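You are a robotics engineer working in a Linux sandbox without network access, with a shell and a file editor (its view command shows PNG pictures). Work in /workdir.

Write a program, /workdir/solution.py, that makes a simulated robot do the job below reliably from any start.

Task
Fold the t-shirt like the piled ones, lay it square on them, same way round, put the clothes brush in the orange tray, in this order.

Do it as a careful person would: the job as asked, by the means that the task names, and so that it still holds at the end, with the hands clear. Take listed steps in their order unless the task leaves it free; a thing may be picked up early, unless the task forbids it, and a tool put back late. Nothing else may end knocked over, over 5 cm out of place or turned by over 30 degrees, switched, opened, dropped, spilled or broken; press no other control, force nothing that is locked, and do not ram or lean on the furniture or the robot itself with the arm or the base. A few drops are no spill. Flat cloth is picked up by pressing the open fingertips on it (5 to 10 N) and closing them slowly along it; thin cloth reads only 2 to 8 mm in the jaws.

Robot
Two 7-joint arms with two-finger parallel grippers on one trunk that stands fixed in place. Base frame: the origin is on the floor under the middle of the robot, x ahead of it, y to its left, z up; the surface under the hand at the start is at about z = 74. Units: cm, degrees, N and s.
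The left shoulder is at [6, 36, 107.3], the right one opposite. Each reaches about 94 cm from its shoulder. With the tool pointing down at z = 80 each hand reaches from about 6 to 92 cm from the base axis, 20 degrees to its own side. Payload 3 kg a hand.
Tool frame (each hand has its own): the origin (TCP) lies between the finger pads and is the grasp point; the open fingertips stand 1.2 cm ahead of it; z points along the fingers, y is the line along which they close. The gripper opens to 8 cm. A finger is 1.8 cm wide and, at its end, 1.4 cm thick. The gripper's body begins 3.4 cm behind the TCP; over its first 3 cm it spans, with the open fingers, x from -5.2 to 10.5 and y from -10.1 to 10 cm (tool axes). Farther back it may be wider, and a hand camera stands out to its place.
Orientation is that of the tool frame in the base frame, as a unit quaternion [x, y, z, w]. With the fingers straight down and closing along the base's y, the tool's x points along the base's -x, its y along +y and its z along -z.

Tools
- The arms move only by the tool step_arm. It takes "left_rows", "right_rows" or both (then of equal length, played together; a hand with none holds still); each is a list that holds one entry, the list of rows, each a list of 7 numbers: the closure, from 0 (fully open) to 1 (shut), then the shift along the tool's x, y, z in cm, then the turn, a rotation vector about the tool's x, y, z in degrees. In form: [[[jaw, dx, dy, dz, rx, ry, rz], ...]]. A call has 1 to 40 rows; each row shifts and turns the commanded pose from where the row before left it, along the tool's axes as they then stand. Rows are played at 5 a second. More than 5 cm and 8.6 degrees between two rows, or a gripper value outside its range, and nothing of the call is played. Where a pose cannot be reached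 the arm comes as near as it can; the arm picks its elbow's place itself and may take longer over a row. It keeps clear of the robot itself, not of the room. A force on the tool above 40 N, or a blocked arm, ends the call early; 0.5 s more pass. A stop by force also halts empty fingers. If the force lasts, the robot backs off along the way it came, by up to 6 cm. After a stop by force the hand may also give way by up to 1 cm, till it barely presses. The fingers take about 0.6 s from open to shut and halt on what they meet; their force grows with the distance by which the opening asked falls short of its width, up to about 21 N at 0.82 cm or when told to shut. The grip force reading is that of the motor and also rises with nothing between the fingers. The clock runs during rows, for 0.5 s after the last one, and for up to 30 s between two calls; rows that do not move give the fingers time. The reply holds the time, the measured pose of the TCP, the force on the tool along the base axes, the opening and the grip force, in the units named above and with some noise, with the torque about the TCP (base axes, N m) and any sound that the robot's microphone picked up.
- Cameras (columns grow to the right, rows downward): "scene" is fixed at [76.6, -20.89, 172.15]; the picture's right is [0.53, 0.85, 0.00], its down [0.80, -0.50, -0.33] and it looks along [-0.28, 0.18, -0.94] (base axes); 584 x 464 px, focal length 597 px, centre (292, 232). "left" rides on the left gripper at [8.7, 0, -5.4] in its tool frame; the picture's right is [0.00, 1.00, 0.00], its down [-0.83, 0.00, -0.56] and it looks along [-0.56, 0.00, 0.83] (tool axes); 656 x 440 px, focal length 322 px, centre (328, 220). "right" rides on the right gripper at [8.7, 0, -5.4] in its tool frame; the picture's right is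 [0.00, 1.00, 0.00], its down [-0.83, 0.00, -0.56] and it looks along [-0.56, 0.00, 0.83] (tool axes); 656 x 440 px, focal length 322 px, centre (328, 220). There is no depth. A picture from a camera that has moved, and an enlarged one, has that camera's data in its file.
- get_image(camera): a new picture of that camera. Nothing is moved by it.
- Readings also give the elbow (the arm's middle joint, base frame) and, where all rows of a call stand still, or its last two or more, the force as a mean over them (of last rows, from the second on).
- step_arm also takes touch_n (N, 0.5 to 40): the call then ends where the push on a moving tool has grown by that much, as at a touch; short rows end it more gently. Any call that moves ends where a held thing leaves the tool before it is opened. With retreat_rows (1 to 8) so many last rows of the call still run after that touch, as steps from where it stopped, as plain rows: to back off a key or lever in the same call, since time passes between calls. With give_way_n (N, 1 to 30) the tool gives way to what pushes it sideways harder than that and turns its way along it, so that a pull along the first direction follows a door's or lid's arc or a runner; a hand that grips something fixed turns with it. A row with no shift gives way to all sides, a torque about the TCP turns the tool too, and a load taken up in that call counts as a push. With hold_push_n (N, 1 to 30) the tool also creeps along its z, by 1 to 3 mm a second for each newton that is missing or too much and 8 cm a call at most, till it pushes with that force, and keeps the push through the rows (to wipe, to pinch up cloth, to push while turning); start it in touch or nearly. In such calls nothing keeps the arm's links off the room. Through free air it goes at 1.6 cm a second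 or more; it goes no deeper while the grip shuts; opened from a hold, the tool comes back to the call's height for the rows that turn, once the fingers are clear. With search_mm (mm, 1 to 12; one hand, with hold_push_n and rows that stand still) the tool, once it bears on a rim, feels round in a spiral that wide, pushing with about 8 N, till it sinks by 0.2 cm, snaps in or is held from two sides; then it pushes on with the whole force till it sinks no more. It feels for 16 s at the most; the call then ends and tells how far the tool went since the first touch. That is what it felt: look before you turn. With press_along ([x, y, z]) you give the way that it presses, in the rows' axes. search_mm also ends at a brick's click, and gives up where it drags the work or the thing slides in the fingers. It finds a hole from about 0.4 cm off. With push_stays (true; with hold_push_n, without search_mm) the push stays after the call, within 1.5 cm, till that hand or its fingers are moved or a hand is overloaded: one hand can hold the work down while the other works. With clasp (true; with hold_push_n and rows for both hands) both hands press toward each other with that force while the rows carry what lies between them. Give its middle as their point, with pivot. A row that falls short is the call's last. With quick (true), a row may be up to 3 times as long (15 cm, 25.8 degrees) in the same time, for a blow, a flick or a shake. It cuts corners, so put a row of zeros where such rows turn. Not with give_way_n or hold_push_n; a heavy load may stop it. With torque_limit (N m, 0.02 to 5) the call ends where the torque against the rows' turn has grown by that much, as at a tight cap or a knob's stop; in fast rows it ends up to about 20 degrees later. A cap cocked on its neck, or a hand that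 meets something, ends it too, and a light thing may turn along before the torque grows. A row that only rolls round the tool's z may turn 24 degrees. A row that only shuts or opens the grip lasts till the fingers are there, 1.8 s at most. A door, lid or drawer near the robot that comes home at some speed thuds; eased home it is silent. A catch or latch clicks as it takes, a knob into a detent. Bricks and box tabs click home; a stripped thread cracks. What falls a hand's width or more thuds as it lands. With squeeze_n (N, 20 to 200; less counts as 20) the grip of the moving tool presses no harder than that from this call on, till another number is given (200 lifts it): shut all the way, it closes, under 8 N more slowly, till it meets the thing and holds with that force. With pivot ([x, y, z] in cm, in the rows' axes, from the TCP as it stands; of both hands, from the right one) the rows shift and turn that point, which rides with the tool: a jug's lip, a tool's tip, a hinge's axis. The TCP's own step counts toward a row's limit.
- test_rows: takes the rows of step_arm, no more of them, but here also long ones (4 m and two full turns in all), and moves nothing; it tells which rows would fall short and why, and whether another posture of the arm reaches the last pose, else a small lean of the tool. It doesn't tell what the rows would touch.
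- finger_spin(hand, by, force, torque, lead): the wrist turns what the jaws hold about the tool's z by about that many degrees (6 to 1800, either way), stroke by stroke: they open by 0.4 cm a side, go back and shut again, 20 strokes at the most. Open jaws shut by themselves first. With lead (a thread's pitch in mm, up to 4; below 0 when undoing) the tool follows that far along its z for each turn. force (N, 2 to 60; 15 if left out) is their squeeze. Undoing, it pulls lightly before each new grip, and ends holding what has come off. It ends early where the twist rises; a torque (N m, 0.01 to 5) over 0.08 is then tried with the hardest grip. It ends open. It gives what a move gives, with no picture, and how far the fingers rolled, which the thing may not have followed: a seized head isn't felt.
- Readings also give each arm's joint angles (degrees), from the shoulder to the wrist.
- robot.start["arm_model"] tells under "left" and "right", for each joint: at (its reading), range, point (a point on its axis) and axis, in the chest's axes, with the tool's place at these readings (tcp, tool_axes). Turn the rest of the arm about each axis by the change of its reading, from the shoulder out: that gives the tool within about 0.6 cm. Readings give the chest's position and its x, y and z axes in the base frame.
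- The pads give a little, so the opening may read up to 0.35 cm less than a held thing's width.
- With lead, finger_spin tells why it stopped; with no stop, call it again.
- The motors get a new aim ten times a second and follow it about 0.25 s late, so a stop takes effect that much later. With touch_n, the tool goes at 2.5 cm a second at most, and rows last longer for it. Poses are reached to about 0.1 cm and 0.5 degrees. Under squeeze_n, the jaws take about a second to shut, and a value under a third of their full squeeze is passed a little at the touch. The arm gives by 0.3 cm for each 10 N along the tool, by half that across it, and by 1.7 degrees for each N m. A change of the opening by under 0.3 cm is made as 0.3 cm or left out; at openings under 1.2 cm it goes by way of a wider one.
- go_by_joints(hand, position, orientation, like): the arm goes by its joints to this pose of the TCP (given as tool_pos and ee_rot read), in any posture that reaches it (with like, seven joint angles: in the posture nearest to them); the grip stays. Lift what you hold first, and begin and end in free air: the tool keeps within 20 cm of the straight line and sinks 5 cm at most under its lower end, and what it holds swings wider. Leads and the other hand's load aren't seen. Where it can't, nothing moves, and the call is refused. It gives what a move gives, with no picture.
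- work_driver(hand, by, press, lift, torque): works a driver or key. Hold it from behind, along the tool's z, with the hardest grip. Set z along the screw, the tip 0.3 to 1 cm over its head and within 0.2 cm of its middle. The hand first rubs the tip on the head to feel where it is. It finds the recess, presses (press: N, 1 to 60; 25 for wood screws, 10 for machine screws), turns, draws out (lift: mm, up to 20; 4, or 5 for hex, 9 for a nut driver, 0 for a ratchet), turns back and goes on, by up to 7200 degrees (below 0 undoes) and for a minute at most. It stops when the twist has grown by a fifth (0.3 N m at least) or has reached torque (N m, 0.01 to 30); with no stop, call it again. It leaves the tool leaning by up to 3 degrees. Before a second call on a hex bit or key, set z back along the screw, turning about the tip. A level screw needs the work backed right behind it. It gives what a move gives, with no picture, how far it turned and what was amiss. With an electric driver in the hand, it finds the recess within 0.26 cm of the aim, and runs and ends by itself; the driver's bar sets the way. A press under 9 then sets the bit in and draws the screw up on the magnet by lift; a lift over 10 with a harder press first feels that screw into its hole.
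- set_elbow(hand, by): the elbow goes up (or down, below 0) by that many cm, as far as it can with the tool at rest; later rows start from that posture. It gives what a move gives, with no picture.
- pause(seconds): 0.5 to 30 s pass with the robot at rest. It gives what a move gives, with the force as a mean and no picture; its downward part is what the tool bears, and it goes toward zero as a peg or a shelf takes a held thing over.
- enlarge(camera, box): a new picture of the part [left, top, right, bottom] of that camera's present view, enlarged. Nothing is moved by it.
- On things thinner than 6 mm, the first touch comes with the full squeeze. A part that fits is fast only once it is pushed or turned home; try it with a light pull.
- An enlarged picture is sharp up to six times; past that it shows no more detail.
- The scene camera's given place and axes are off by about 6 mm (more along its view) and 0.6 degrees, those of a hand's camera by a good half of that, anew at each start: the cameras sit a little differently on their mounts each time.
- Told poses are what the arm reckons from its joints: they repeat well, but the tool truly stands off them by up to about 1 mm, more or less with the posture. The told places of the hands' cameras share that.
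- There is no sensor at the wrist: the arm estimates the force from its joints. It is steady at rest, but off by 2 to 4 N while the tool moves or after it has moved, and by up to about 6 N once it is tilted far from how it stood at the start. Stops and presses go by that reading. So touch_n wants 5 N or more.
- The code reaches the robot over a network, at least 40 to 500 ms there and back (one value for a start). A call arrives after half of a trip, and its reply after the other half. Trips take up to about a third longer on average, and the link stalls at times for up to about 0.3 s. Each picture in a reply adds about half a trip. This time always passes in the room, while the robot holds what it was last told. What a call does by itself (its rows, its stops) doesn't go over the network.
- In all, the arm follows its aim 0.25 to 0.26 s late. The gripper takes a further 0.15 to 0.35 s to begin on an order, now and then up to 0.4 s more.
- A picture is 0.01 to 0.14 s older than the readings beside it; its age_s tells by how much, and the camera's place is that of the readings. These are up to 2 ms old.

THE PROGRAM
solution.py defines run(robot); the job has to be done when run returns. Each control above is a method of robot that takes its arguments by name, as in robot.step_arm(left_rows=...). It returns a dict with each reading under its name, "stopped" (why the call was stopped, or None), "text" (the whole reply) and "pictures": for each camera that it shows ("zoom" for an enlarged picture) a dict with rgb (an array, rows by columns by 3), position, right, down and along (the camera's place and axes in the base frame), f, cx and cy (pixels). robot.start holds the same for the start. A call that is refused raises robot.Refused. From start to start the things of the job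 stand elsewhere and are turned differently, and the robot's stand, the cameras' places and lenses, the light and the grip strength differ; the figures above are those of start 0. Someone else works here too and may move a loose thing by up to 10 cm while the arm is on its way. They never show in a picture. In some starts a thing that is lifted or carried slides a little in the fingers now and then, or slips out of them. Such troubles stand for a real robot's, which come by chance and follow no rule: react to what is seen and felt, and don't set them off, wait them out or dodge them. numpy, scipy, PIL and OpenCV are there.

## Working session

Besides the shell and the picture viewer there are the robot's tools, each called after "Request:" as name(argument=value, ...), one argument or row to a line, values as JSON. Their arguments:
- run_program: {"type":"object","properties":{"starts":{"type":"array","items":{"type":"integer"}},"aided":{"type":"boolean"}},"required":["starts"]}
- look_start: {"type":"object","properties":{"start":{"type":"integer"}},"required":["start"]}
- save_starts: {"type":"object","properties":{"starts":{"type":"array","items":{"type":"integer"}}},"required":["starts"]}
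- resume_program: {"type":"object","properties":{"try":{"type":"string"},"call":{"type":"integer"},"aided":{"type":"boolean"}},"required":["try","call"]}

Start 0 reads:
time_s: 0.0
left_tool_pos: [47.87, 7.73, 104.79]
left_ee_rot: [0.001, 1.0, 0.0, 0.0]
left_force: [0.0, 0.0, 0.0]
left_moment: [0.0, 0.0, 0.0]
left_grip_width: 7.99
left_grasp_force: 0.0
left_joint angles: [29.4, -5.7, 4.6, 128.9, 0.5, 56.9, 33.6]
left_elbow: [10.09, 33.0, 139.61]
right_tool_pos: [52.83, -42.77, 99.18]
right_ee_rot: [0.0, 1.0, 0.0, 0.0]
right_force: [0.0, 0.0, 0.0]
right_moment: [0.0, 0.0, 0.0]
right_grip_width: 7.99
right_grasp_force: 0.1
right_joint angles: [-8.9, -6.6, 0.7, 138.9, 0.1, 47.7, -8.3]
right_elbow: [10.51, -36.59, 139.58]
chest position: [-0.01, 0.0, 107.29]
chest axes: [[1.0, -0.0002, 0.0], [0.0002, 1.0, 0.0], [0.0, 0.0, 1.0]]
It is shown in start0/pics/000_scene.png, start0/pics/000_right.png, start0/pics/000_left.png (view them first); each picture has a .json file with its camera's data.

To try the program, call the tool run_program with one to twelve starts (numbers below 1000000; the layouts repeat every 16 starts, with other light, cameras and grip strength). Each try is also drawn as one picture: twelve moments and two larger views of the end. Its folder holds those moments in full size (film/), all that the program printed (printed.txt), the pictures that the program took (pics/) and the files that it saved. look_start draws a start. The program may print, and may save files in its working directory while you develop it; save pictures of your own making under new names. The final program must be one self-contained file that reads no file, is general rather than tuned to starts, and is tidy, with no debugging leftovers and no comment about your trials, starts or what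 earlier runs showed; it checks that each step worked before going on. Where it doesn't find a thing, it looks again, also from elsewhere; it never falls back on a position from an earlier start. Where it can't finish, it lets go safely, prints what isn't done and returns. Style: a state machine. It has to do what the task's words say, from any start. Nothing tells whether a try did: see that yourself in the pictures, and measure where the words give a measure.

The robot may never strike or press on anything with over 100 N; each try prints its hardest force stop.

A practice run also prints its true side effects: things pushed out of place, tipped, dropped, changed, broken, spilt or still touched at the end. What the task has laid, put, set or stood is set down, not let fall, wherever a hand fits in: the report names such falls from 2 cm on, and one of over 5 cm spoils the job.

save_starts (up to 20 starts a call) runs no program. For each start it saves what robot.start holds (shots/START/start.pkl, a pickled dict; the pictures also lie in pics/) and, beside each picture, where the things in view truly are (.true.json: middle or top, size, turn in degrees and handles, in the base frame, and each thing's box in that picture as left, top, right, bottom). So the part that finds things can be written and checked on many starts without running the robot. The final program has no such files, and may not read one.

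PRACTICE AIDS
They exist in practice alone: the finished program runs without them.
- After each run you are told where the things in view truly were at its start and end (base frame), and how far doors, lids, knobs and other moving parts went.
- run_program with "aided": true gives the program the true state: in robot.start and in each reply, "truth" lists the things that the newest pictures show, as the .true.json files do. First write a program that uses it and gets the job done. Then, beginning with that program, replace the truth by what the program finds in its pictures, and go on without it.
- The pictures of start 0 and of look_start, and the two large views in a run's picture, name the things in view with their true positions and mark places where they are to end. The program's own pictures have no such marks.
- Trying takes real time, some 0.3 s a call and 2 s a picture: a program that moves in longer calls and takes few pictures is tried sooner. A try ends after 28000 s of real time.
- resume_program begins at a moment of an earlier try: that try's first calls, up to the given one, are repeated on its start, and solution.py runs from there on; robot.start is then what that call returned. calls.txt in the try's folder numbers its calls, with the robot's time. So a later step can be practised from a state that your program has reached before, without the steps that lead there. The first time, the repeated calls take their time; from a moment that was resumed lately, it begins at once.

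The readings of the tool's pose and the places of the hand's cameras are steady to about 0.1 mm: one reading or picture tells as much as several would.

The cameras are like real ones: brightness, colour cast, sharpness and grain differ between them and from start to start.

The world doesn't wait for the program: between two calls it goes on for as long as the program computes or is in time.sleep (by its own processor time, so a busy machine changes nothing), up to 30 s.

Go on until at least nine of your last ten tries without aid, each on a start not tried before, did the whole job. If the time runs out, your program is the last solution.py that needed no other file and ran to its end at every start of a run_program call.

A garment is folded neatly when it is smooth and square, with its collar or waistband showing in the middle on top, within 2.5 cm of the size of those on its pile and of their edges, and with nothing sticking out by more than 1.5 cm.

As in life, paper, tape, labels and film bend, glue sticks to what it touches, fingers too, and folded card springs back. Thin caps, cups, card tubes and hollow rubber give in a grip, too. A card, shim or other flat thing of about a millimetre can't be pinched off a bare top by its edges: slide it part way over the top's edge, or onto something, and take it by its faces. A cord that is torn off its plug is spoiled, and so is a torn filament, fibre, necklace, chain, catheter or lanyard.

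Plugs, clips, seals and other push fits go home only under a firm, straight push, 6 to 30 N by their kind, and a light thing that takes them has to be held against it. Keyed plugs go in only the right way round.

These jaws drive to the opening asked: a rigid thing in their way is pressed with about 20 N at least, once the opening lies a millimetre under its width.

```bash
cd /workdir; ls -laR . | head -50; cat start0/pics/*.json; nproc; free -g; python3 -V
```

```text
.:
total 16
drwxr-xr-x  4 agent agent 4096 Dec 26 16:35 .
drwxr-xr-x 22 root  root  4096 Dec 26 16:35 ..
drwxr-xr-x  2 agent agent 4096 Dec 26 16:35 pics
drwxr-xr-x  3 agent agent 4096 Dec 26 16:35 start0

./pics:
total 8
drwxr-xr-x 2 agent agent 4096 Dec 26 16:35 .
drwxr-xr-x 4 agent agent 4096 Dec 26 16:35 ..

./start0:
total 12
drwxr-xr-x 3 agent agent 4096 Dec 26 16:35 .
drwxr-xr-x 4 agent agent 4096 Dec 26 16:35 ..
drwxr-xr-x 2 agent agent 4096 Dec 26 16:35 pics

./start0/pics:
total 1104
drwxr-xr-x 2 agent agent   4096 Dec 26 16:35 .
drwxr-xr-x 3 agent agent   4096 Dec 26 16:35 ..
-rw-r--r-- 1 agent agent    191 Jan  1  1970 000_left.json
-rw-r--r-- 1 agent agent 369681 Jan  1  1970 000_left.png
-rw-r--r-- 1 agent agent    195 Jan  1  1970 000_right.json
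-rw-r--r-- 1 agent agent 316838 Jan  1  1970 000_right.png
-rw-r--r-- 1 agent agent    195 Jan  1  1970 000_scene.json
-rw-r--r-- 1 agent agent 414856 Jan  1  1970 000_scene.png
{"position": [39.24, 7.74, 110.18], "right": [0.0026, 1.0, 0.0014], "down": [0.827, -0.0029, 0.5623], "along": [0.5623, -0.0002, -0.827], "f": 322.3, "cx": 328.0, "cy": 220.0, "age_s": 0.127}{"position": [44.26, -42.81, 104.55], "right": [0.0017, 1.0, 0.0006], "down": [0.8268, -0.0017, 0.5625], "along": [0.5625, -0.0004, -0.8268], "f": 322.3, "cx": 328.0, "cy": 220.0, "age_s": 0.122}{"position": [76.6, -20.89, 172.15], "right": [0.5313, 0.8472, 0.0], "down": [0.7995, -0.5014, -0.3306], "along": [-0.2801, 0.1757, -0.9438], "f": 596.8, "cx": 292.0, "cy": 232.0, "age_s": 0.119}2
               total        used        free      shared  buff/cache   available
Mem:               3           0           3           0           0           3
Swap:              0           0           0
Python 3.13.15
```

View /workdir/start0/pics/000_scene.png

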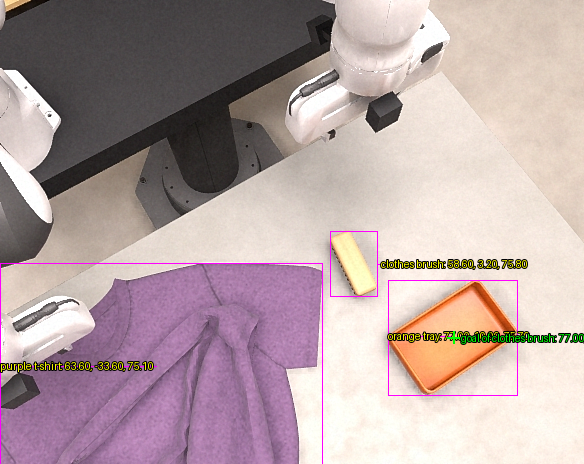

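View /workdir/start0/pics/000_left.png

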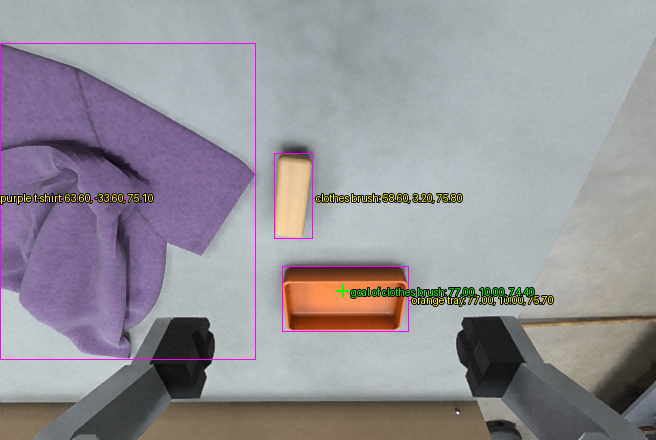

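View /workdir/start0/pics/000_right.png

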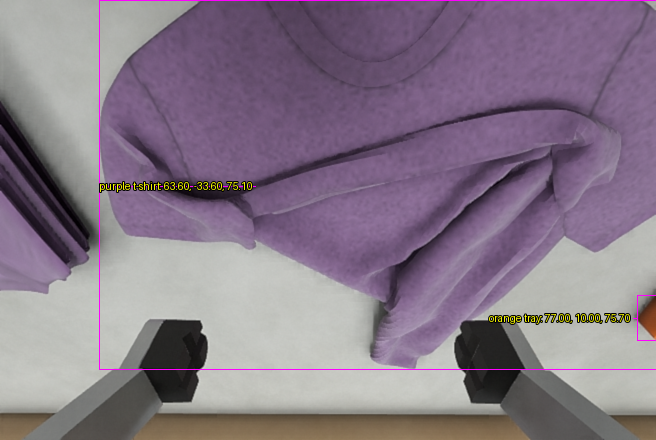

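Request:
save_starts(
  starts=[0,1,2,3,4,5,6,7,8,9,10,11,12,13,14,15],
)

```text
shots/0: start.pkl, pics/000_scene.true.json, pics/000_right.true.json, pics/000_left.true.json
shots/1: start.pkl, pics/000_scene.true.json, pics/000_right.true.json, pics/000_left.true.json
shots/2: start.pkl, pics/000_scene.true.json, pics/000_right.true.json, pics/000_left.true.json
shots/3: start.pkl, pics/000_scene.true.json, pics/000_right.true.json, pics/000_left.true.json
shots/4: start.pkl, pics/000_scene.true.json, pics/000_right.true.json, pics/000_left.true.json
shots/5: start.pkl, pics/000_scene.true.json, pics/000_right.true.json, pics/000_left.true.json
shots/6: start.pkl, pics/000_scene.true.json, pics/000_right.true.json, pics/000_left.true.json
shots/7: start.pkl, pics/000_scene.true.json, pics/000_right.true.json, pics/000_left.true.json
shots/8: start.pkl, pics/000_scene.true.json, pics/000_right.true.json, pics/000_left.true.json
shots/9: start.pkl, pics/000_scene.true.json, pics/000_right.true.json, pics/000_left.true.json
shots/10: start.pkl, pics/000_scene.true.json, pics/000_right.true.json, pics/000_left.true.json
shots/11: start.pkl, pics/000_scene.true.json, pics/000_right.true.json, pics/000_left.true.json
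shots/12: start.pkl, pics/000_scene.true.json, pics/000_right.true.json, pics/000_left.true.json
shots/13: start.pkl, pics/000_scene.true.json, pics/000_right.true.json, pics/000_left.true.json
shots/14: start.pkl, pics/000_scene.true.json, pics/000_right.true.json, pics/000_left.true.json
shots/15: start.pkl, pics/000_scene.true.json, pics/000_right.true.json, pics/000_left.true.json
```

Request:
look_start(
  start=1,
)

```text
time_s: 0.0
left_tool_pos: [60.63, 34.14, 100.2]
left_ee_rot: [0.0, 1.0, -0.001, 0.0]
left_force: [0.0, 0.0, 0.0]
left_moment: [0.0, 0.0, 0.0]
left_grip_width: 8.01
left_grasp_force: 0.1
left_joint angles: [2.0, 4.3, -0.1, 123.9, 0.1, 51.8, 1.9]
left_elbow: [16.59, 35.61, 138.21]
right_tool_pos: [60.84, -22.7, 103.92]
right_ee_rot: [0.001, 1.0, 0.001, 0.0]
right_force: [0.0, 0.0, 0.0]
right_moment: [0.0, 0.0, 0.0]
right_grip_width: 8.01
right_grasp_force: 0.1
right_joint angles: [8.3, 4.6, 5.5, 117.7, -0.5, 57.7, 14.0]
right_elbow: [16.53, -33.7, 138.1]
chest position: [0.0, 0.02, 107.29]
chest axes: [[1.0, -0.0002, 0.0], [0.0002, 1.0, 0.0], [0.0, 0.0, 1.0]]
pictures: runs/002_start1/pics/000_scene.png, runs/002_start1/pics/000_right.png, runs/002_start1/pics/000_left.png
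```

```bash
cd /workdir; cat shots/0/pics/*.true.json; echo; python3 -c "
import pickle
s=pickle.load(open('shots/0/start.pkl','rb'))
for k,v in s.items():
    if k=='pictures':
        for c,p in v.items(): print(c,{a:(b if a!='rgb' else b.shape) for a,b in p.items()})
    else: print(k,':',v)
"; ls shots/0/pics; pip list 2>/dev/null
```

```text
{"time_s": 0.0, "things": [{"name": "purple t-shirt", "centre": [63.6, -33.6, 75.1], "corners": [[93.6, -29.3, 74.2], [56.5, -1.4, 74.3], [40.4, -47.4, 74.2], [65.5, -66.9, 74.1]], "top_z": 79.7, "own_corners": [[61.9, -19.8, 77.4], [93.6, -29.3, 74.2], [54.4, -3.1, 74.1], [64.2, -67.0, 74.1]], "lies_open": 0.53, "neck": [42.0, -39.3, 74.2], "box": [0, 43, 255, 359]}, {"name": "clothes brush", "centre": [58.6, 3.2, 75.8], "size": [11.0, 3.8, 3.6], "yaw": 172.0, "tilt": 0, "foot_top_z": [74.0, 77.6], "box": [274, 153, 312, 238]}, {"name": "crew tray", "top": [77.0, 10.0, 74.4], "size": [17.2, 10.2], "yaw": -90.0}, {"name": "orange tray", "centre": [77.0, 10.0, 75.7], "size": [18.0, 11.0, 3.5], "yaw": -90.0, "tilt": 0, "foot_top_z": [74.0, 77.5], "box": [282, 266, 408, 331]}]}{"time_s": 0.0, "things": [{"name": "purple t-shirt", "centre": [63.6, -33.6, 75.1], "corners": [[93.6, -29.3, 74.2], [56.5, -1.4, 74.3], [40.4, -47.4, 74.2], [65.5, -66.9, 74.1]], "top_z": 79.7, "own_corners": [[61.9, -19.8, 77.4], [93.6, -29.3, 74.2], [54.4, -3.1, 74.1], [64.2, -67.0, 74.1]], "lies_open": 0.53, "neck": [42.0, -39.3, 74.2], "box": [99, 0, 656, 369]}, {"name": "clothes brush", "centre": [58.6, 3.2, 75.8], "size": [11.0, 3.8, 3.6], "yaw": 172.0, "tilt": 0, "foot_top_z": [74.0, 77.6]}, {"name": "crew tray", "top": [77.0, 10.0, 74.4], "size": [17.2, 10.2], "yaw": -90.0}, {"name": "orange tray", "centre": [77.0, 10.0, 75.7], "size": [18.0, 11.0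, 3.5], "yaw": -90.0, "tilt": 0, "foot_top_z": [74.0, 77.5], "box": [637, 295, 656, 340]}]}{"time_s": 0.0, "things": [{"name": "purple t-shirt", "centre": [63.6, -33.6, 75.1], "corners": [[93.6, -29.3, 74.2], [56.5, -1.4, 74.3], [40.4, -47.4, 74.2], [65.5, -66.9, 74.1]], "top_z": 79.7, "own_corners": [[61.9, -19.8, 77.4], [93.6, -29.3, 74.2], [54.4, -3.1, 74.1], [64.2, -67.0, 74.1]], "lies_open": 0.53, "neck": [42.0, -39.3, 74.2], "box": [0, 263, 322, 464]}, {"name": "clothes brush", "centre": [58.6, 3.2, 75.8], "size": [11.0, 3.8, 3.6], "yaw": 172.0, "tilt": 0, "foot_top_z": [74.0, 77.6], "box": [330, 231, 377, 296]}, {"name": "crew tray", "top": [77.0, 10.0, 74.4], "size": [17.2, 10.2], "yaw": -90.0}, {"name": "orange tray", "centre": [77.0, 10.0, 75.7], "size": [18.0, 11.0, 3.5], "yaw": -90.0, "tilt": 0, "foot_top_z": [74.0, 77.5], "box": [388, 280, 517, 395]}]}
stopped : None
text : time_s: 0.0
left_tool_pos: [47.87, 7.73, 104.79]
left_ee_rot: [0.001, 1.0, 0.0, 0.0]
left_force: [0.0, 0.0, 0.0]
left_moment: [0.0, 0.0, 0.0]
left_grip_width: 7.99
left_grasp_force: 0.0
left_joint angles: [29.4, -5.7, 4.6, 128.9, 0.5, 56.9, 33.6]
left_elbow: [10.09, 33.0, 139.61]
right_tool_pos: [52.83, -42.77, 99.18]
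right_ee_rot: [0.0, 1.0, 0.0, 0.0]
right_force: [0.0, 0.0, 0.0]
right_moment: [0.0, 0.0, 0.0]
right_grip_width: 7.99
right_grasp_force: 0.1
right_joint angles: [-8.9, -6.6, 0.7, 138.9, 0.1, 47.7, -8.3]
right_elbow: [10.51, -36.59, 139.58]
chest position: [-0.01, 0.0, 107.29]
chest axes: [[1.0, -0.0002, 0.0], [0.0002, 1.0, 0.0], [0.0, 0.0, 1.0]]
time_s : 0.0
left_tool_pos : [47.87, 7.73, 104.79]
left_ee_rot : [0.001, 1.0, 0.0, 0.0]
left_force : [0.0, 0.0, 0.0]
left_moment : [0.0, 0.0, 0.0]
left_grip_width : 7.99
left_grasp_force : 0.0
left_joint angles : [29.4, -5.7, 4.6, 128.9, 0.5, 56.9, 33.6]
left_elbow : [10.09, 33.0, 139.61]
right_tool_pos : [52.83, -42.77, 99.18]
right_ee_rot : [0.0, 1.0, 0.0, 0.0]
right_force : [0.0, 0.0, 0.0]
right_moment : [0.0, 0.0, 0.0]
right_grip_width : 7.99
right_grasp_force : 0.1
right_joint angles : [-8.9, -6.6, 0.7, 138.9, 0.1, 47.7, -8.3]
right_elbow : [10.51, -36.59, 139.58]
chest position : [-0.01, 0.0, 107.29]
chest axes : [[1.0, -0.0002, 0.0], [0.0002, 1.0, 0.0], [0.0, 0.0, 1.0]]
scene {'position': array([ 76.6 , -20.89, 172.15]), 'right': array([0.5313, 0.8472, 0.    ]), 'down': array([ 0.7995, -0.5014, -0.3306]), 'along': array([-0.2801,  0.1757, -0.9438]), 'f': 596.8, 'cx': 292.0, 'cy': 232.0, 'age_s': 0.119, 'rgb': (464, 584, 3)}
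right {'position': array([ 44.26, -42.81, 104.55]), 'right': array([1.7e-03, 1.0e+00, 6.0e-04]), 'down': array([ 0.8268, -0.0017,  0.5625]), 'along': array([ 5.625e-01, -4.000e-04, -8.268e-01]), 'f': 322.3, 'cx': 328.0, 'cy': 220.0, 'age_s': 0.122, 'rgb': (440, 656, 3)}
left {'position': array([ 39.24,   7.74, 110.18]), 'right': array([0.0026, 1.    , 0.0014]), 'down': array([ 0.827 , -0.0029,  0.5623]), 'along': array([ 5.623e-01, -2.000e-04, -8.270e-01]), 'f': 322.3, 'cx': 328.0, 'cy': 220.0, 'age_s': 0.127, 'rgb': (440, 656, 3)}
arm_model : {'left': {'at': [29.38, -5.75, 4.56, 128.87, 0.52, 56.89, 33.55], 'range': [[-164.0, 164.0], [-99.0, 99.0], [-164.0, 164.0], [6.0, 174.0], [-164.0, 164.0], [-33.0, 179.0], [-209.0, 119.0]], 'point': [[6.0, 36.0, 0.0], [6.0, 36.0, 0.0], [3.24, 37.55, 31.44], [10.05, 32.97, 32.26], [40.54, 12.6, 18.18], [40.54, 12.6, 18.18], [47.86, 7.73, 7.47]], 'axis': [[0.0, 0.0, -1.0], [0.4906, 0.8714, 0.0], [0.0872, -0.0491, -0.995], [0.558, 0.8298, 0.008], [-0.6972, 0.4636, 0.5468], [0.5539, 0.8326, 0.0003], [0.0003, -0.0005, 1.0]], 'slides': [False, False, False, False, False, False, False], 'tcp': [47.86, 7.74, -2.53], 'tool_axes': [[-1.0, 0.0014, 0.0003], [0.0014, 1.0, 0.0005], [-0.0003, 0.0005, -1.0]]}, 'right': {'at': [-8.92, -6.56, 0.71, 138.89, 0.1, 47.67, -8.26], 'range': [[-164.0, 164.0], [-99.0, 99.0], [-164.0, 164.0], [6.0, 174.0], [-164.0, 164.0], [-33.0, 179.0], [-209.0, 119.0]], 'point': [[6.0, -36.0, 0.0], [6.0, -36.0, 0.0], [2.43, -35.44, 31.39], [10.55, -36.61, 32.34], [44.14, -41.49, 12.58], [44.14, -41.49, 12.58], [52.85, -42.75, 1.88]], 'axis': [[0.0, 0.0, 1.0], [0.155, 0.9879, 0.0], [-0.1128, 0.0177, 0.9935], [0.1428, 0.9897, -0.0014], [0.7316, -0.1065, -0.6734], [0.1441, 0.9896, -0.0001], [0.0, -0.0001, -1.0]], 'slides': [False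, False, False, False, False, False, False], 'tcp': [52.85, -42.76, -8.12], 'tool_axes': [[-1.0, 0.0005, 0.0], [0.0005, 1.0, -0.0001], [0.0, -0.0001, -1.0]]}}
000_left.json
000_left.png
000_left.true.json
000_right.json
000_right.png
000_right.true.json
000_scene.json
000_scene.png
000_scene.true.json
```

```bash
cd /workdir; mkdir -p tmp; python3 -c "
import pickle, numpy as np, cv2
for g in range(4):
  rows=[]
  for i in range(g*4,g*4+4):
    s=pickle.load(open(f'shots/{i}/start.pkl','rb'))
    ims=[cv2.resize(s['pictures'][c]['rgb'],(int(s['pictures'][c]['rgb'].shape[1]*330/s['pictures'][c]['rgb'].shape[0]),330)) for c in ['scene','right','left']]
    r=np.hstack(ims).copy(); cv2.putText(r,str(i),(5,30),0,1,(255,0,0),2)
    rows.append(r)
  w=min(r.shape[1] for r in rows)
  cv2.imwrite(f'tmp/m{g}.png',np.vstack([r[:,:w] for r in rows])[:,:,::-1])
"
```

```text
(no output)
```

View /workdir/tmp/m0.png

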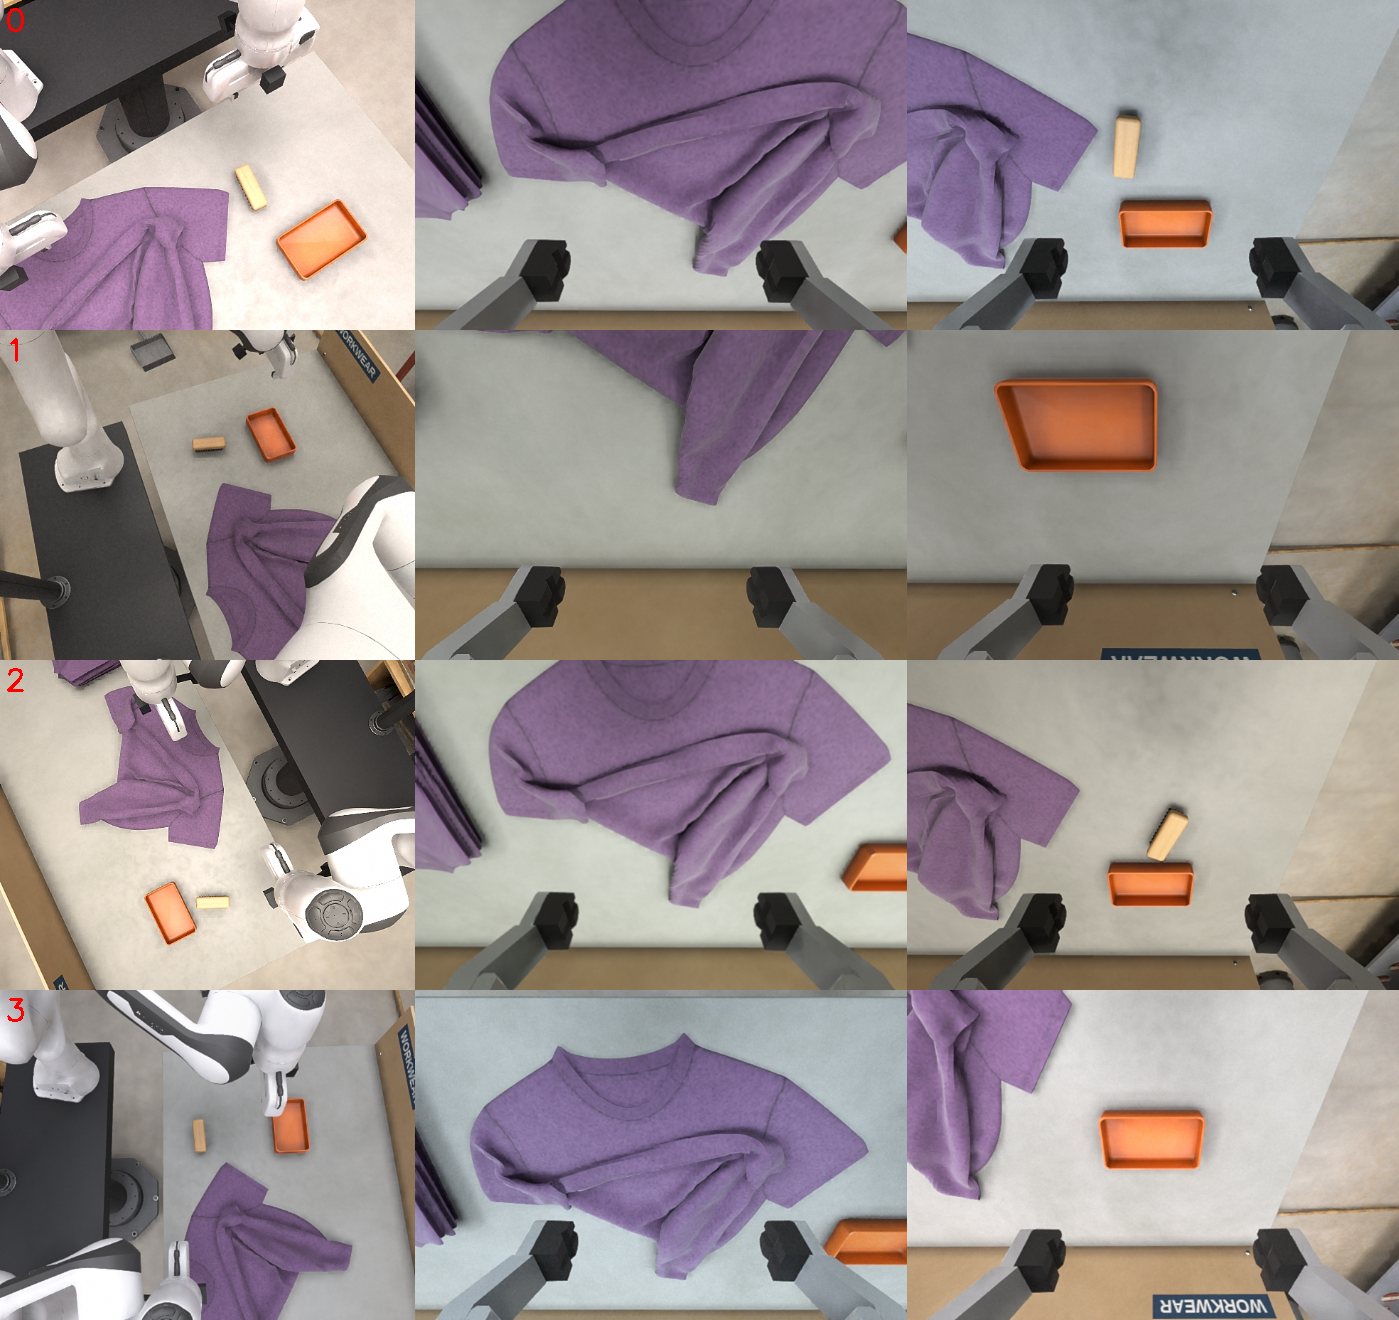

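View /workdir/tmp/m1.png

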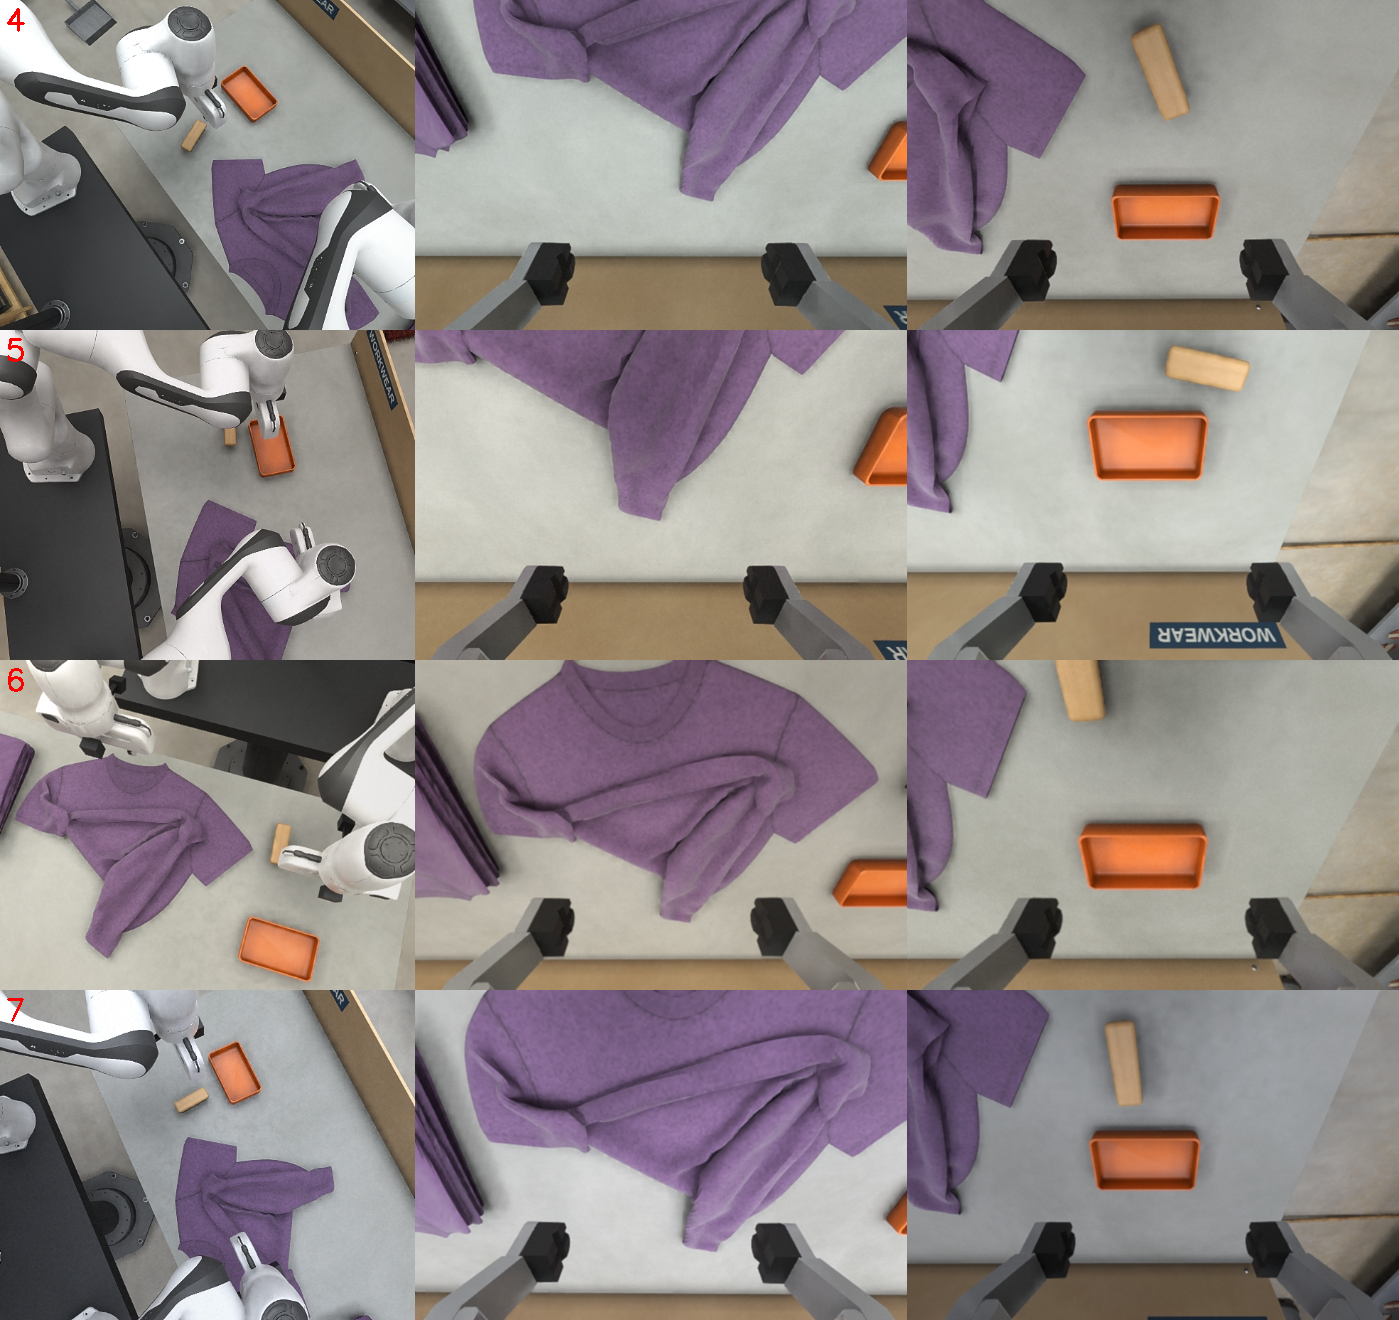

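View /workdir/tmp/m2.png

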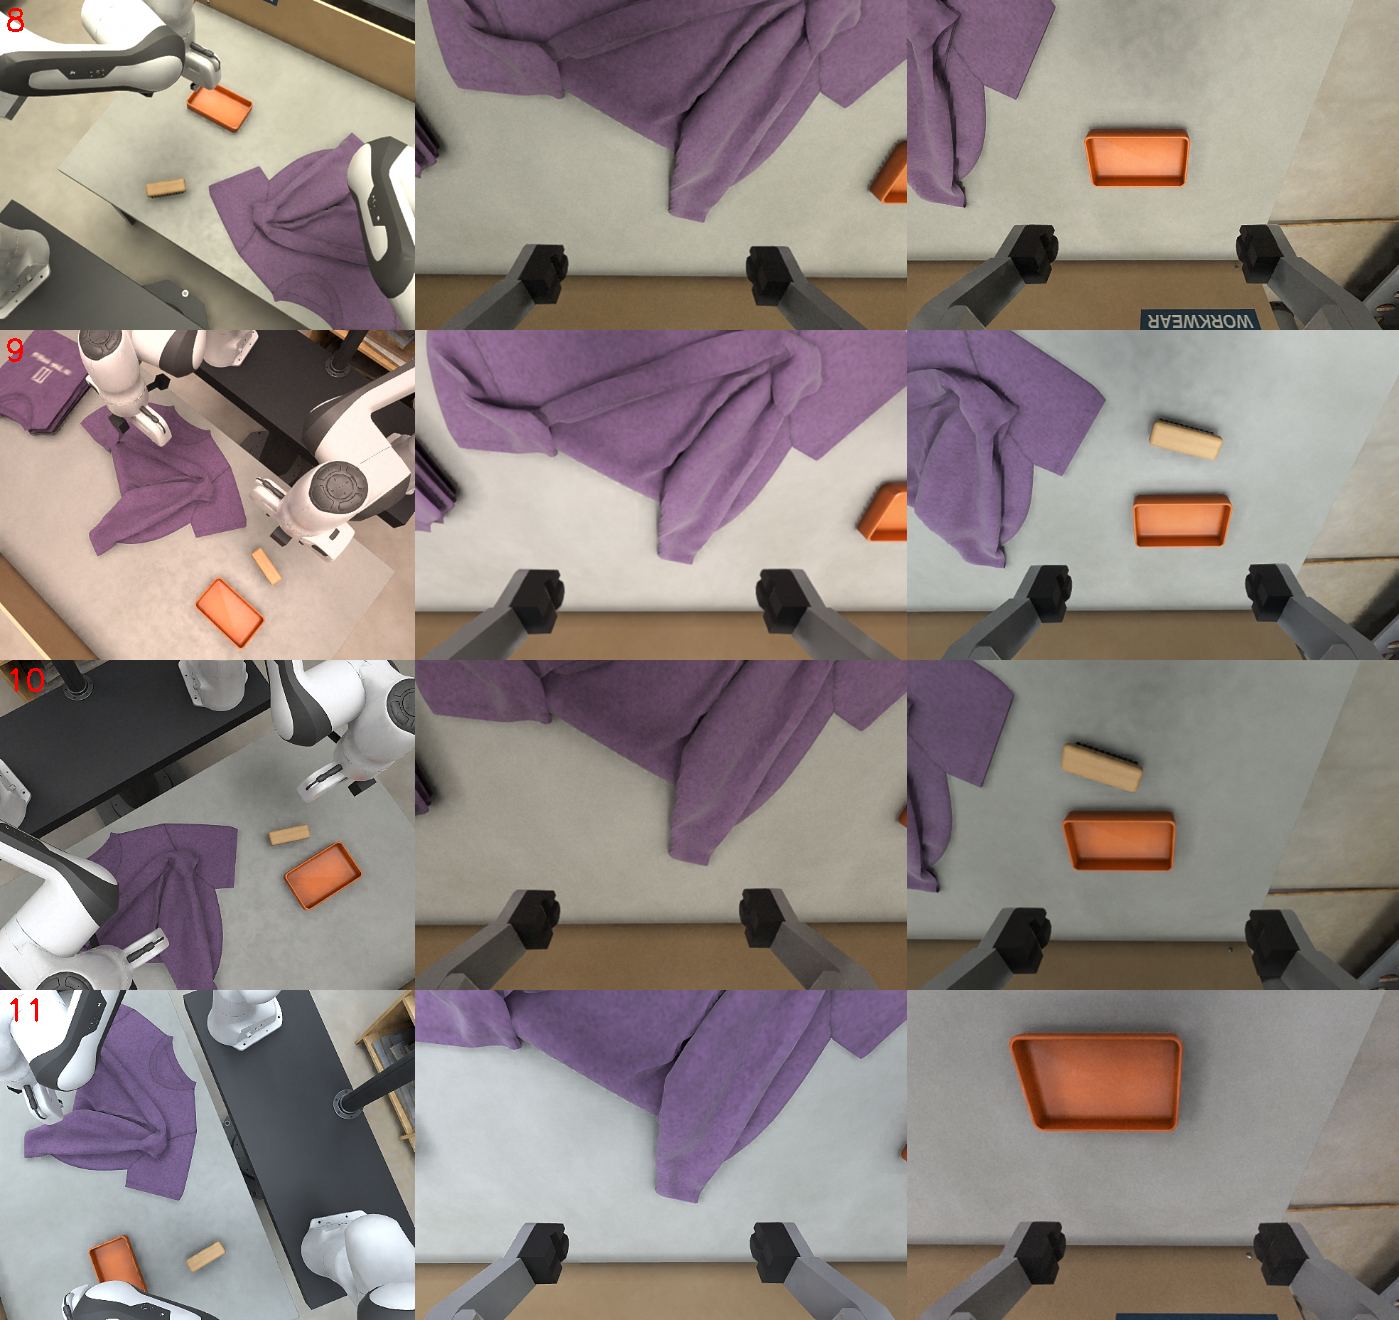

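View /workdir/tmp/m3.png

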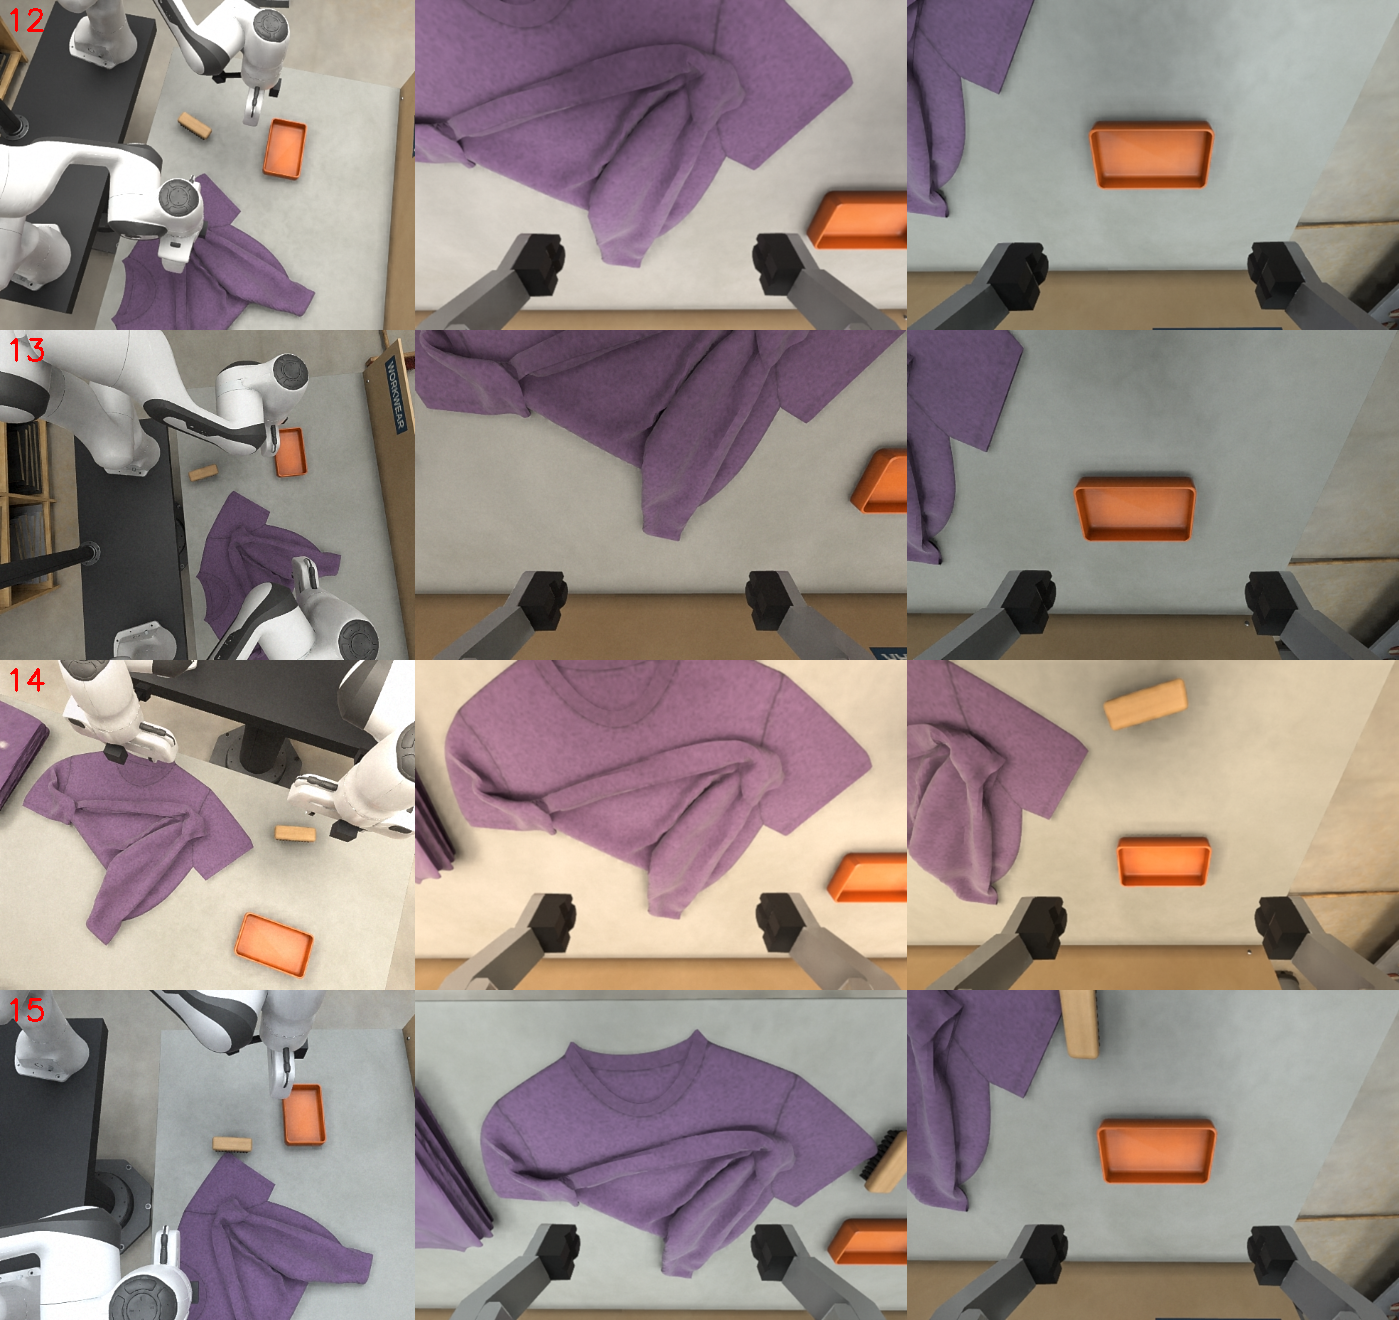

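```bash
cd /workdir; python3 -c "
import json
for i in range(16):
    seen={}
    for c in ['scene','left','right']:
        for t in json.load(open(f'shots/{i}/pics/000_{c}.true.json'))['things']:
            t.pop('box',None); seen[t['name']]=t
    print('==',i)
    for n,t in seen.items():
        if n=='crew tray': continue
        print('  ',' '.join(f'{v}' if k=='name' else f'{k}={v}'.replace(' ','') for k,v in t.items() if k not in ('corners','tilt')))
"
```

```text
== 0
   purple t-shirt centre=[63.6,-33.6,75.1] top_z=79.7 own_corners=[[61.9,-19.8,77.4],[93.6,-29.3,74.2],[54.4,-3.1,74.1],[64.2,-67.0,74.1]] lies_open=0.53 neck=[42.0,-39.3,74.2]
   clothes brush centre=[58.6,3.2,75.8] size=[11.0,3.8,3.6] yaw=172.0 foot_top_z=[74.0,77.6]
   orange tray centre=[77.0,10.0,75.7] size=[18.0,11.0,3.5] yaw=-90.0 foot_top_z=[74.0,77.5]
== 1
   purple t-shirt centre=[48.0,-17.5,75.1] top_z=79.7 own_corners=[[46.2,-3.7,77.4],[77.9,-13.1,74.2],[38.7,12.9,74.1],[48.8,-50.9,74.1]] lies_open=0.53 neck=[26.4,-23.4,74.2]
   clothes brush centre=[41.1,28.7,75.8] size=[11.0,3.8,3.6] yaw=164.0 foot_top_z=[74.0,77.6]
   orange tray centre=[62.0,25.0,75.7] size=[18.0,11.0,3.5] yaw=-90.0 foot_top_z=[74.0,77.5]
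== 2
   purple t-shirt centre=[61.8,-19.4,75.1] top_z=79.8 own_corners=[[60.0,-5.6,77.4],[91.7,-15.1,74.2],[52.6,11.1,74.1],[62.4,-52.8,74.1]] lies_open=0.53 neck=[40.2,-25.2,74.2]
   clothes brush centre=[63.0,28.0,75.8] size=[11.0,3.8,3.6] yaw=-25.0 foot_top_z=[74.0,77.6]
== 3
   purple t-shirt centre=[63.1,-28.2,75.1] top_z=79.7 own_corners=[[61.2,-14.4,77.4],[93.0,-23.7,74.2],[53.7,2.2,74.1],[64.0,-61.6,74.1]] lies_open=0.53 neck=[41.5,-34.2,74.2]
   clothes brush centre=[47.3,12.5,75.8] size=[11.0,3.8,3.6] yaw=-86.0 foot_top_z=[74.0,77.6]
   orange tray centre=[77.0,15.0,75.7] size=[18.0,11.0,3.5] yaw=-90.0 foot_top_z=[74.0,77.5]
== 4
   purple t-shirt centre=[55.3,-23.1,75.1] top_z=79.7 own_corners=[[53.7,-9.2,77.4],[85.3,-19.0,74.2],[46.4,7.5,74.1],[55.7,-56.5,74.1]] lies_open=0.53 neck=[33.6,-28.7,74.2]
   clothes brush centre=[48.0,19.1,75.8] size=[11.0,3.8,3.6] yaw=22.0 foot_top_z=[74.0,77.6]
   orange tray centre=[72.0,20.0,75.7] size=[18.0,11.0,3.5] yaw=-90.0 foot_top_z=[74.0,77.5]
== 5
   purple t-shirt centre=[51.8,-19.4,75.1] top_z=79.8 own_corners=[[50.1,-5.6,77.4],[81.7,-15.1,74.2],[42.6,11.1,74.1],[52.4,-52.8,74.1]] lies_open=0.53 neck=[30.2,-25.2,74.2]
   clothes brush centre=[55.6,33.0,75.8] size=[11.0,3.8,3.6] yaw=79.0 foot_top_z=[74.0,77.6]
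   orange tray centre=[67.0,25.0,75.7] size=[18.0,11.0,3.5] yaw=-90.0 foot_top_z=[74.0,77.5]
== 6
   purple t-shirt centre=[56.8,-29.4,75.1] top_z=79.8 own_corners=[[55.0,-15.6,77.4],[86.7,-25.1,74.2],[47.6,1.1,74.1],[57.4,-62.8,74.1]] lies_open=0.53 neck=[35.2,-35.2,74.2]
   clothes brush centre=[46.6,9.2,75.8] size=[11.0,3.8,3.6] yaw=-176.0 foot_top_z=[74.0,77.6]
   orange tray centre=[72.0,15.0,75.7] size=[18.0,11.0,3.5] yaw=-90.0 foot_top_z=[74.0,77.5]
== 7
   purple t-shirt centre=[61.8,-24.4,75.1] top_z=79.8 own_corners=[[60.1,-10.6,77.4],[91.7,-20.1,74.2],[52.6,6.1,74.1],[62.4,-57.8,74.1]] lies_open=0.53 neck=[40.2,-30.2,74.2]
   clothes brush centre=[60.7,17.6,75.8] size=[11.0,3.8,3.6] yaw=-176.0 foot_top_z=[74.0,77.6]
   orange tray centre=[77.0,20.0,75.7] size=[18.0,11.0,3.5] yaw=-90.0 foot_top_z=[74.0,77.5]
== 8
   purple t-shirt centre=[55.5,-27.8,75.1] top_z=79.7 own_corners=[[53.8,-14.0,77.4],[85.5,-23.6,74.2],[46.4,2.7,74.1],[56.0,-61.2,74.1]] lies_open=0.53 neck=[33.9,-33.5,74.2]
   clothes brush centre=[41.2,13.8,75.8] size=[11.0,3.8,3.6] yaw=-49.0 foot_top_z=[74.0,77.6]
   orange tray centre=[72.0,15.0,75.7] size=[18.0,11.0,3.5] yaw=-90.0 foot_top_z=[74.0,77.5]
== 9
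   purple t-shirt centre=[56.8,-19.4,75.1] top_z=79.8 own_corners=[[55.0,-5.6,77.4],[86.7,-15.1,74.2],[47.6,11.1,74.1],[57.4,-52.8,74.1]] lies_open=0.53 neck=[35.2,-25.2,74.2]
   clothes brush centre=[55.2,24.8,75.8] size=[11.0,3.8,3.6] yaw=75.0 foot_top_z=[74.0,77.6]
   orange tray centre=[72.0,25.0,75.7] size=[18.0,11.0,3.5] yaw=-90.0 foot_top_z=[74.0,77.5]
== 10
   purple t-shirt centre=[51.8,-14.4,75.1] top_z=79.8 own_corners=[[50.1,-0.6,77.4],[81.7,-10.1,74.2],[42.6,16.1,74.1],[52.4,-47.8,74.1]] lies_open=0.53 neck=[30.2,-20.2,74.2]
   clothes brush centre=[53.4,28.4,75.8] size=[11.0,3.8,3.6] yaw=71.0 foot_top_z=[74.0,77.6]
   orange tray centre=[67.0,30.0,75.7] size=[18.0,11.0,3.5] yaw=-90.0 foot_top_z=[74.0,77.5]
== 11
   purple t-shirt centre=[46.8,-24.4,75.1] top_z=79.8 own_corners=[[45.0,-10.6,77.4],[76.7,-20.1,74.2],[37.6,6.1,74.1],[47.4,-57.8,74.1]] lies_open=0.53 neck=[25.2,-30.2,74.2]
   clothes brush centre=[38.0,24.7,75.8] size=[11.0,3.8,3.6] yaw=9.0 foot_top_z=[74.0,77.6]
   orange tray centre=[62.0,20.0,75.7] size=[18.0,11.0,3.5] yaw=-90.0 foot_top_z=[74.0,77.5]
== 12
   purple t-shirt centre=[51.8,-34.4,75.1] top_z=79.8 own_corners=[[50.1,-20.6,77.4],[81.7,-30.1,74.2],[42.6,-3.9,74.1],[52.4,-67.8,74.1]] lies_open=0.53 neck=[30.2,-40.2,74.2]
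   clothes brush centre=[38.6,11.5,75.8] size=[11.0,3.8,3.6] yaw=-23.0 foot_top_z=[74.0,77.6]
   orange tray centre=[67.0,10.0,75.7] size=[18.0,11.0,3.5] yaw=-90.0 foot_top_z=[74.0,77.5]
== 13
   purple t-shirt centre=[46.8,-14.4,75.1] top_z=79.8 own_corners=[[45.1,-0.6,77.4],[76.7,-10.1,74.2],[37.6,16.1,74.1],[47.4,-47.8,74.1]] lies_open=0.53 neck=[25.2,-20.2,74.2]
   clothes brush centre=[28.9,25.3,75.8] size=[11.0,3.8,3.6] yaw=-168.0 foot_top_z=[74.0,77.6]
   orange tray centre=[62.0,30.0,75.7] size=[18.0,11.0,3.5] yaw=-90.0 foot_top_z=[74.0,77.5]
== 14
   purple t-shirt centre=[61.8,-24.4,75.1] top_z=79.8 own_corners=[[60.0,-10.6,77.4],[91.7,-20.1,74.2],[52.6,6.1,74.1],[62.4,-57.8,74.1]] lies_open=0.53 neck=[40.2,-30.2,74.2]
   clothes brush centre=[47.9,17.1,75.8] size=[11.0,3.8,3.6] yaw=-75.0 foot_top_z=[74.0,77.6]
   orange tray centre=[77.0,20.0,75.7] size=[18.0,11.0,3.5] yaw=-90.0 foot_top_z=[74.0,77.5]
== 15
   purple t-shirt centre=[62.5,-27.8,75.1] top_z=79.7 own_corners=[[60.8,-14.0,77.4],[92.5,-23.6,74.2],[53.4,2.7,74.3],[63.0,-61.2,74.1]] lies_open=0.53 neck=[40.9,-33.5,74.2]
   clothes brush centre=[56.6,5.9,75.8] size=[11.0,3.8,3.6] yaw=-3.0 foot_top_z=[74.0,77.6]
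   orange tray centre=[77.0,15.0,75.7] size=[18.0,11.0,3.5] yaw=-90.0 foot_top_z=[74.0,77.5]
```

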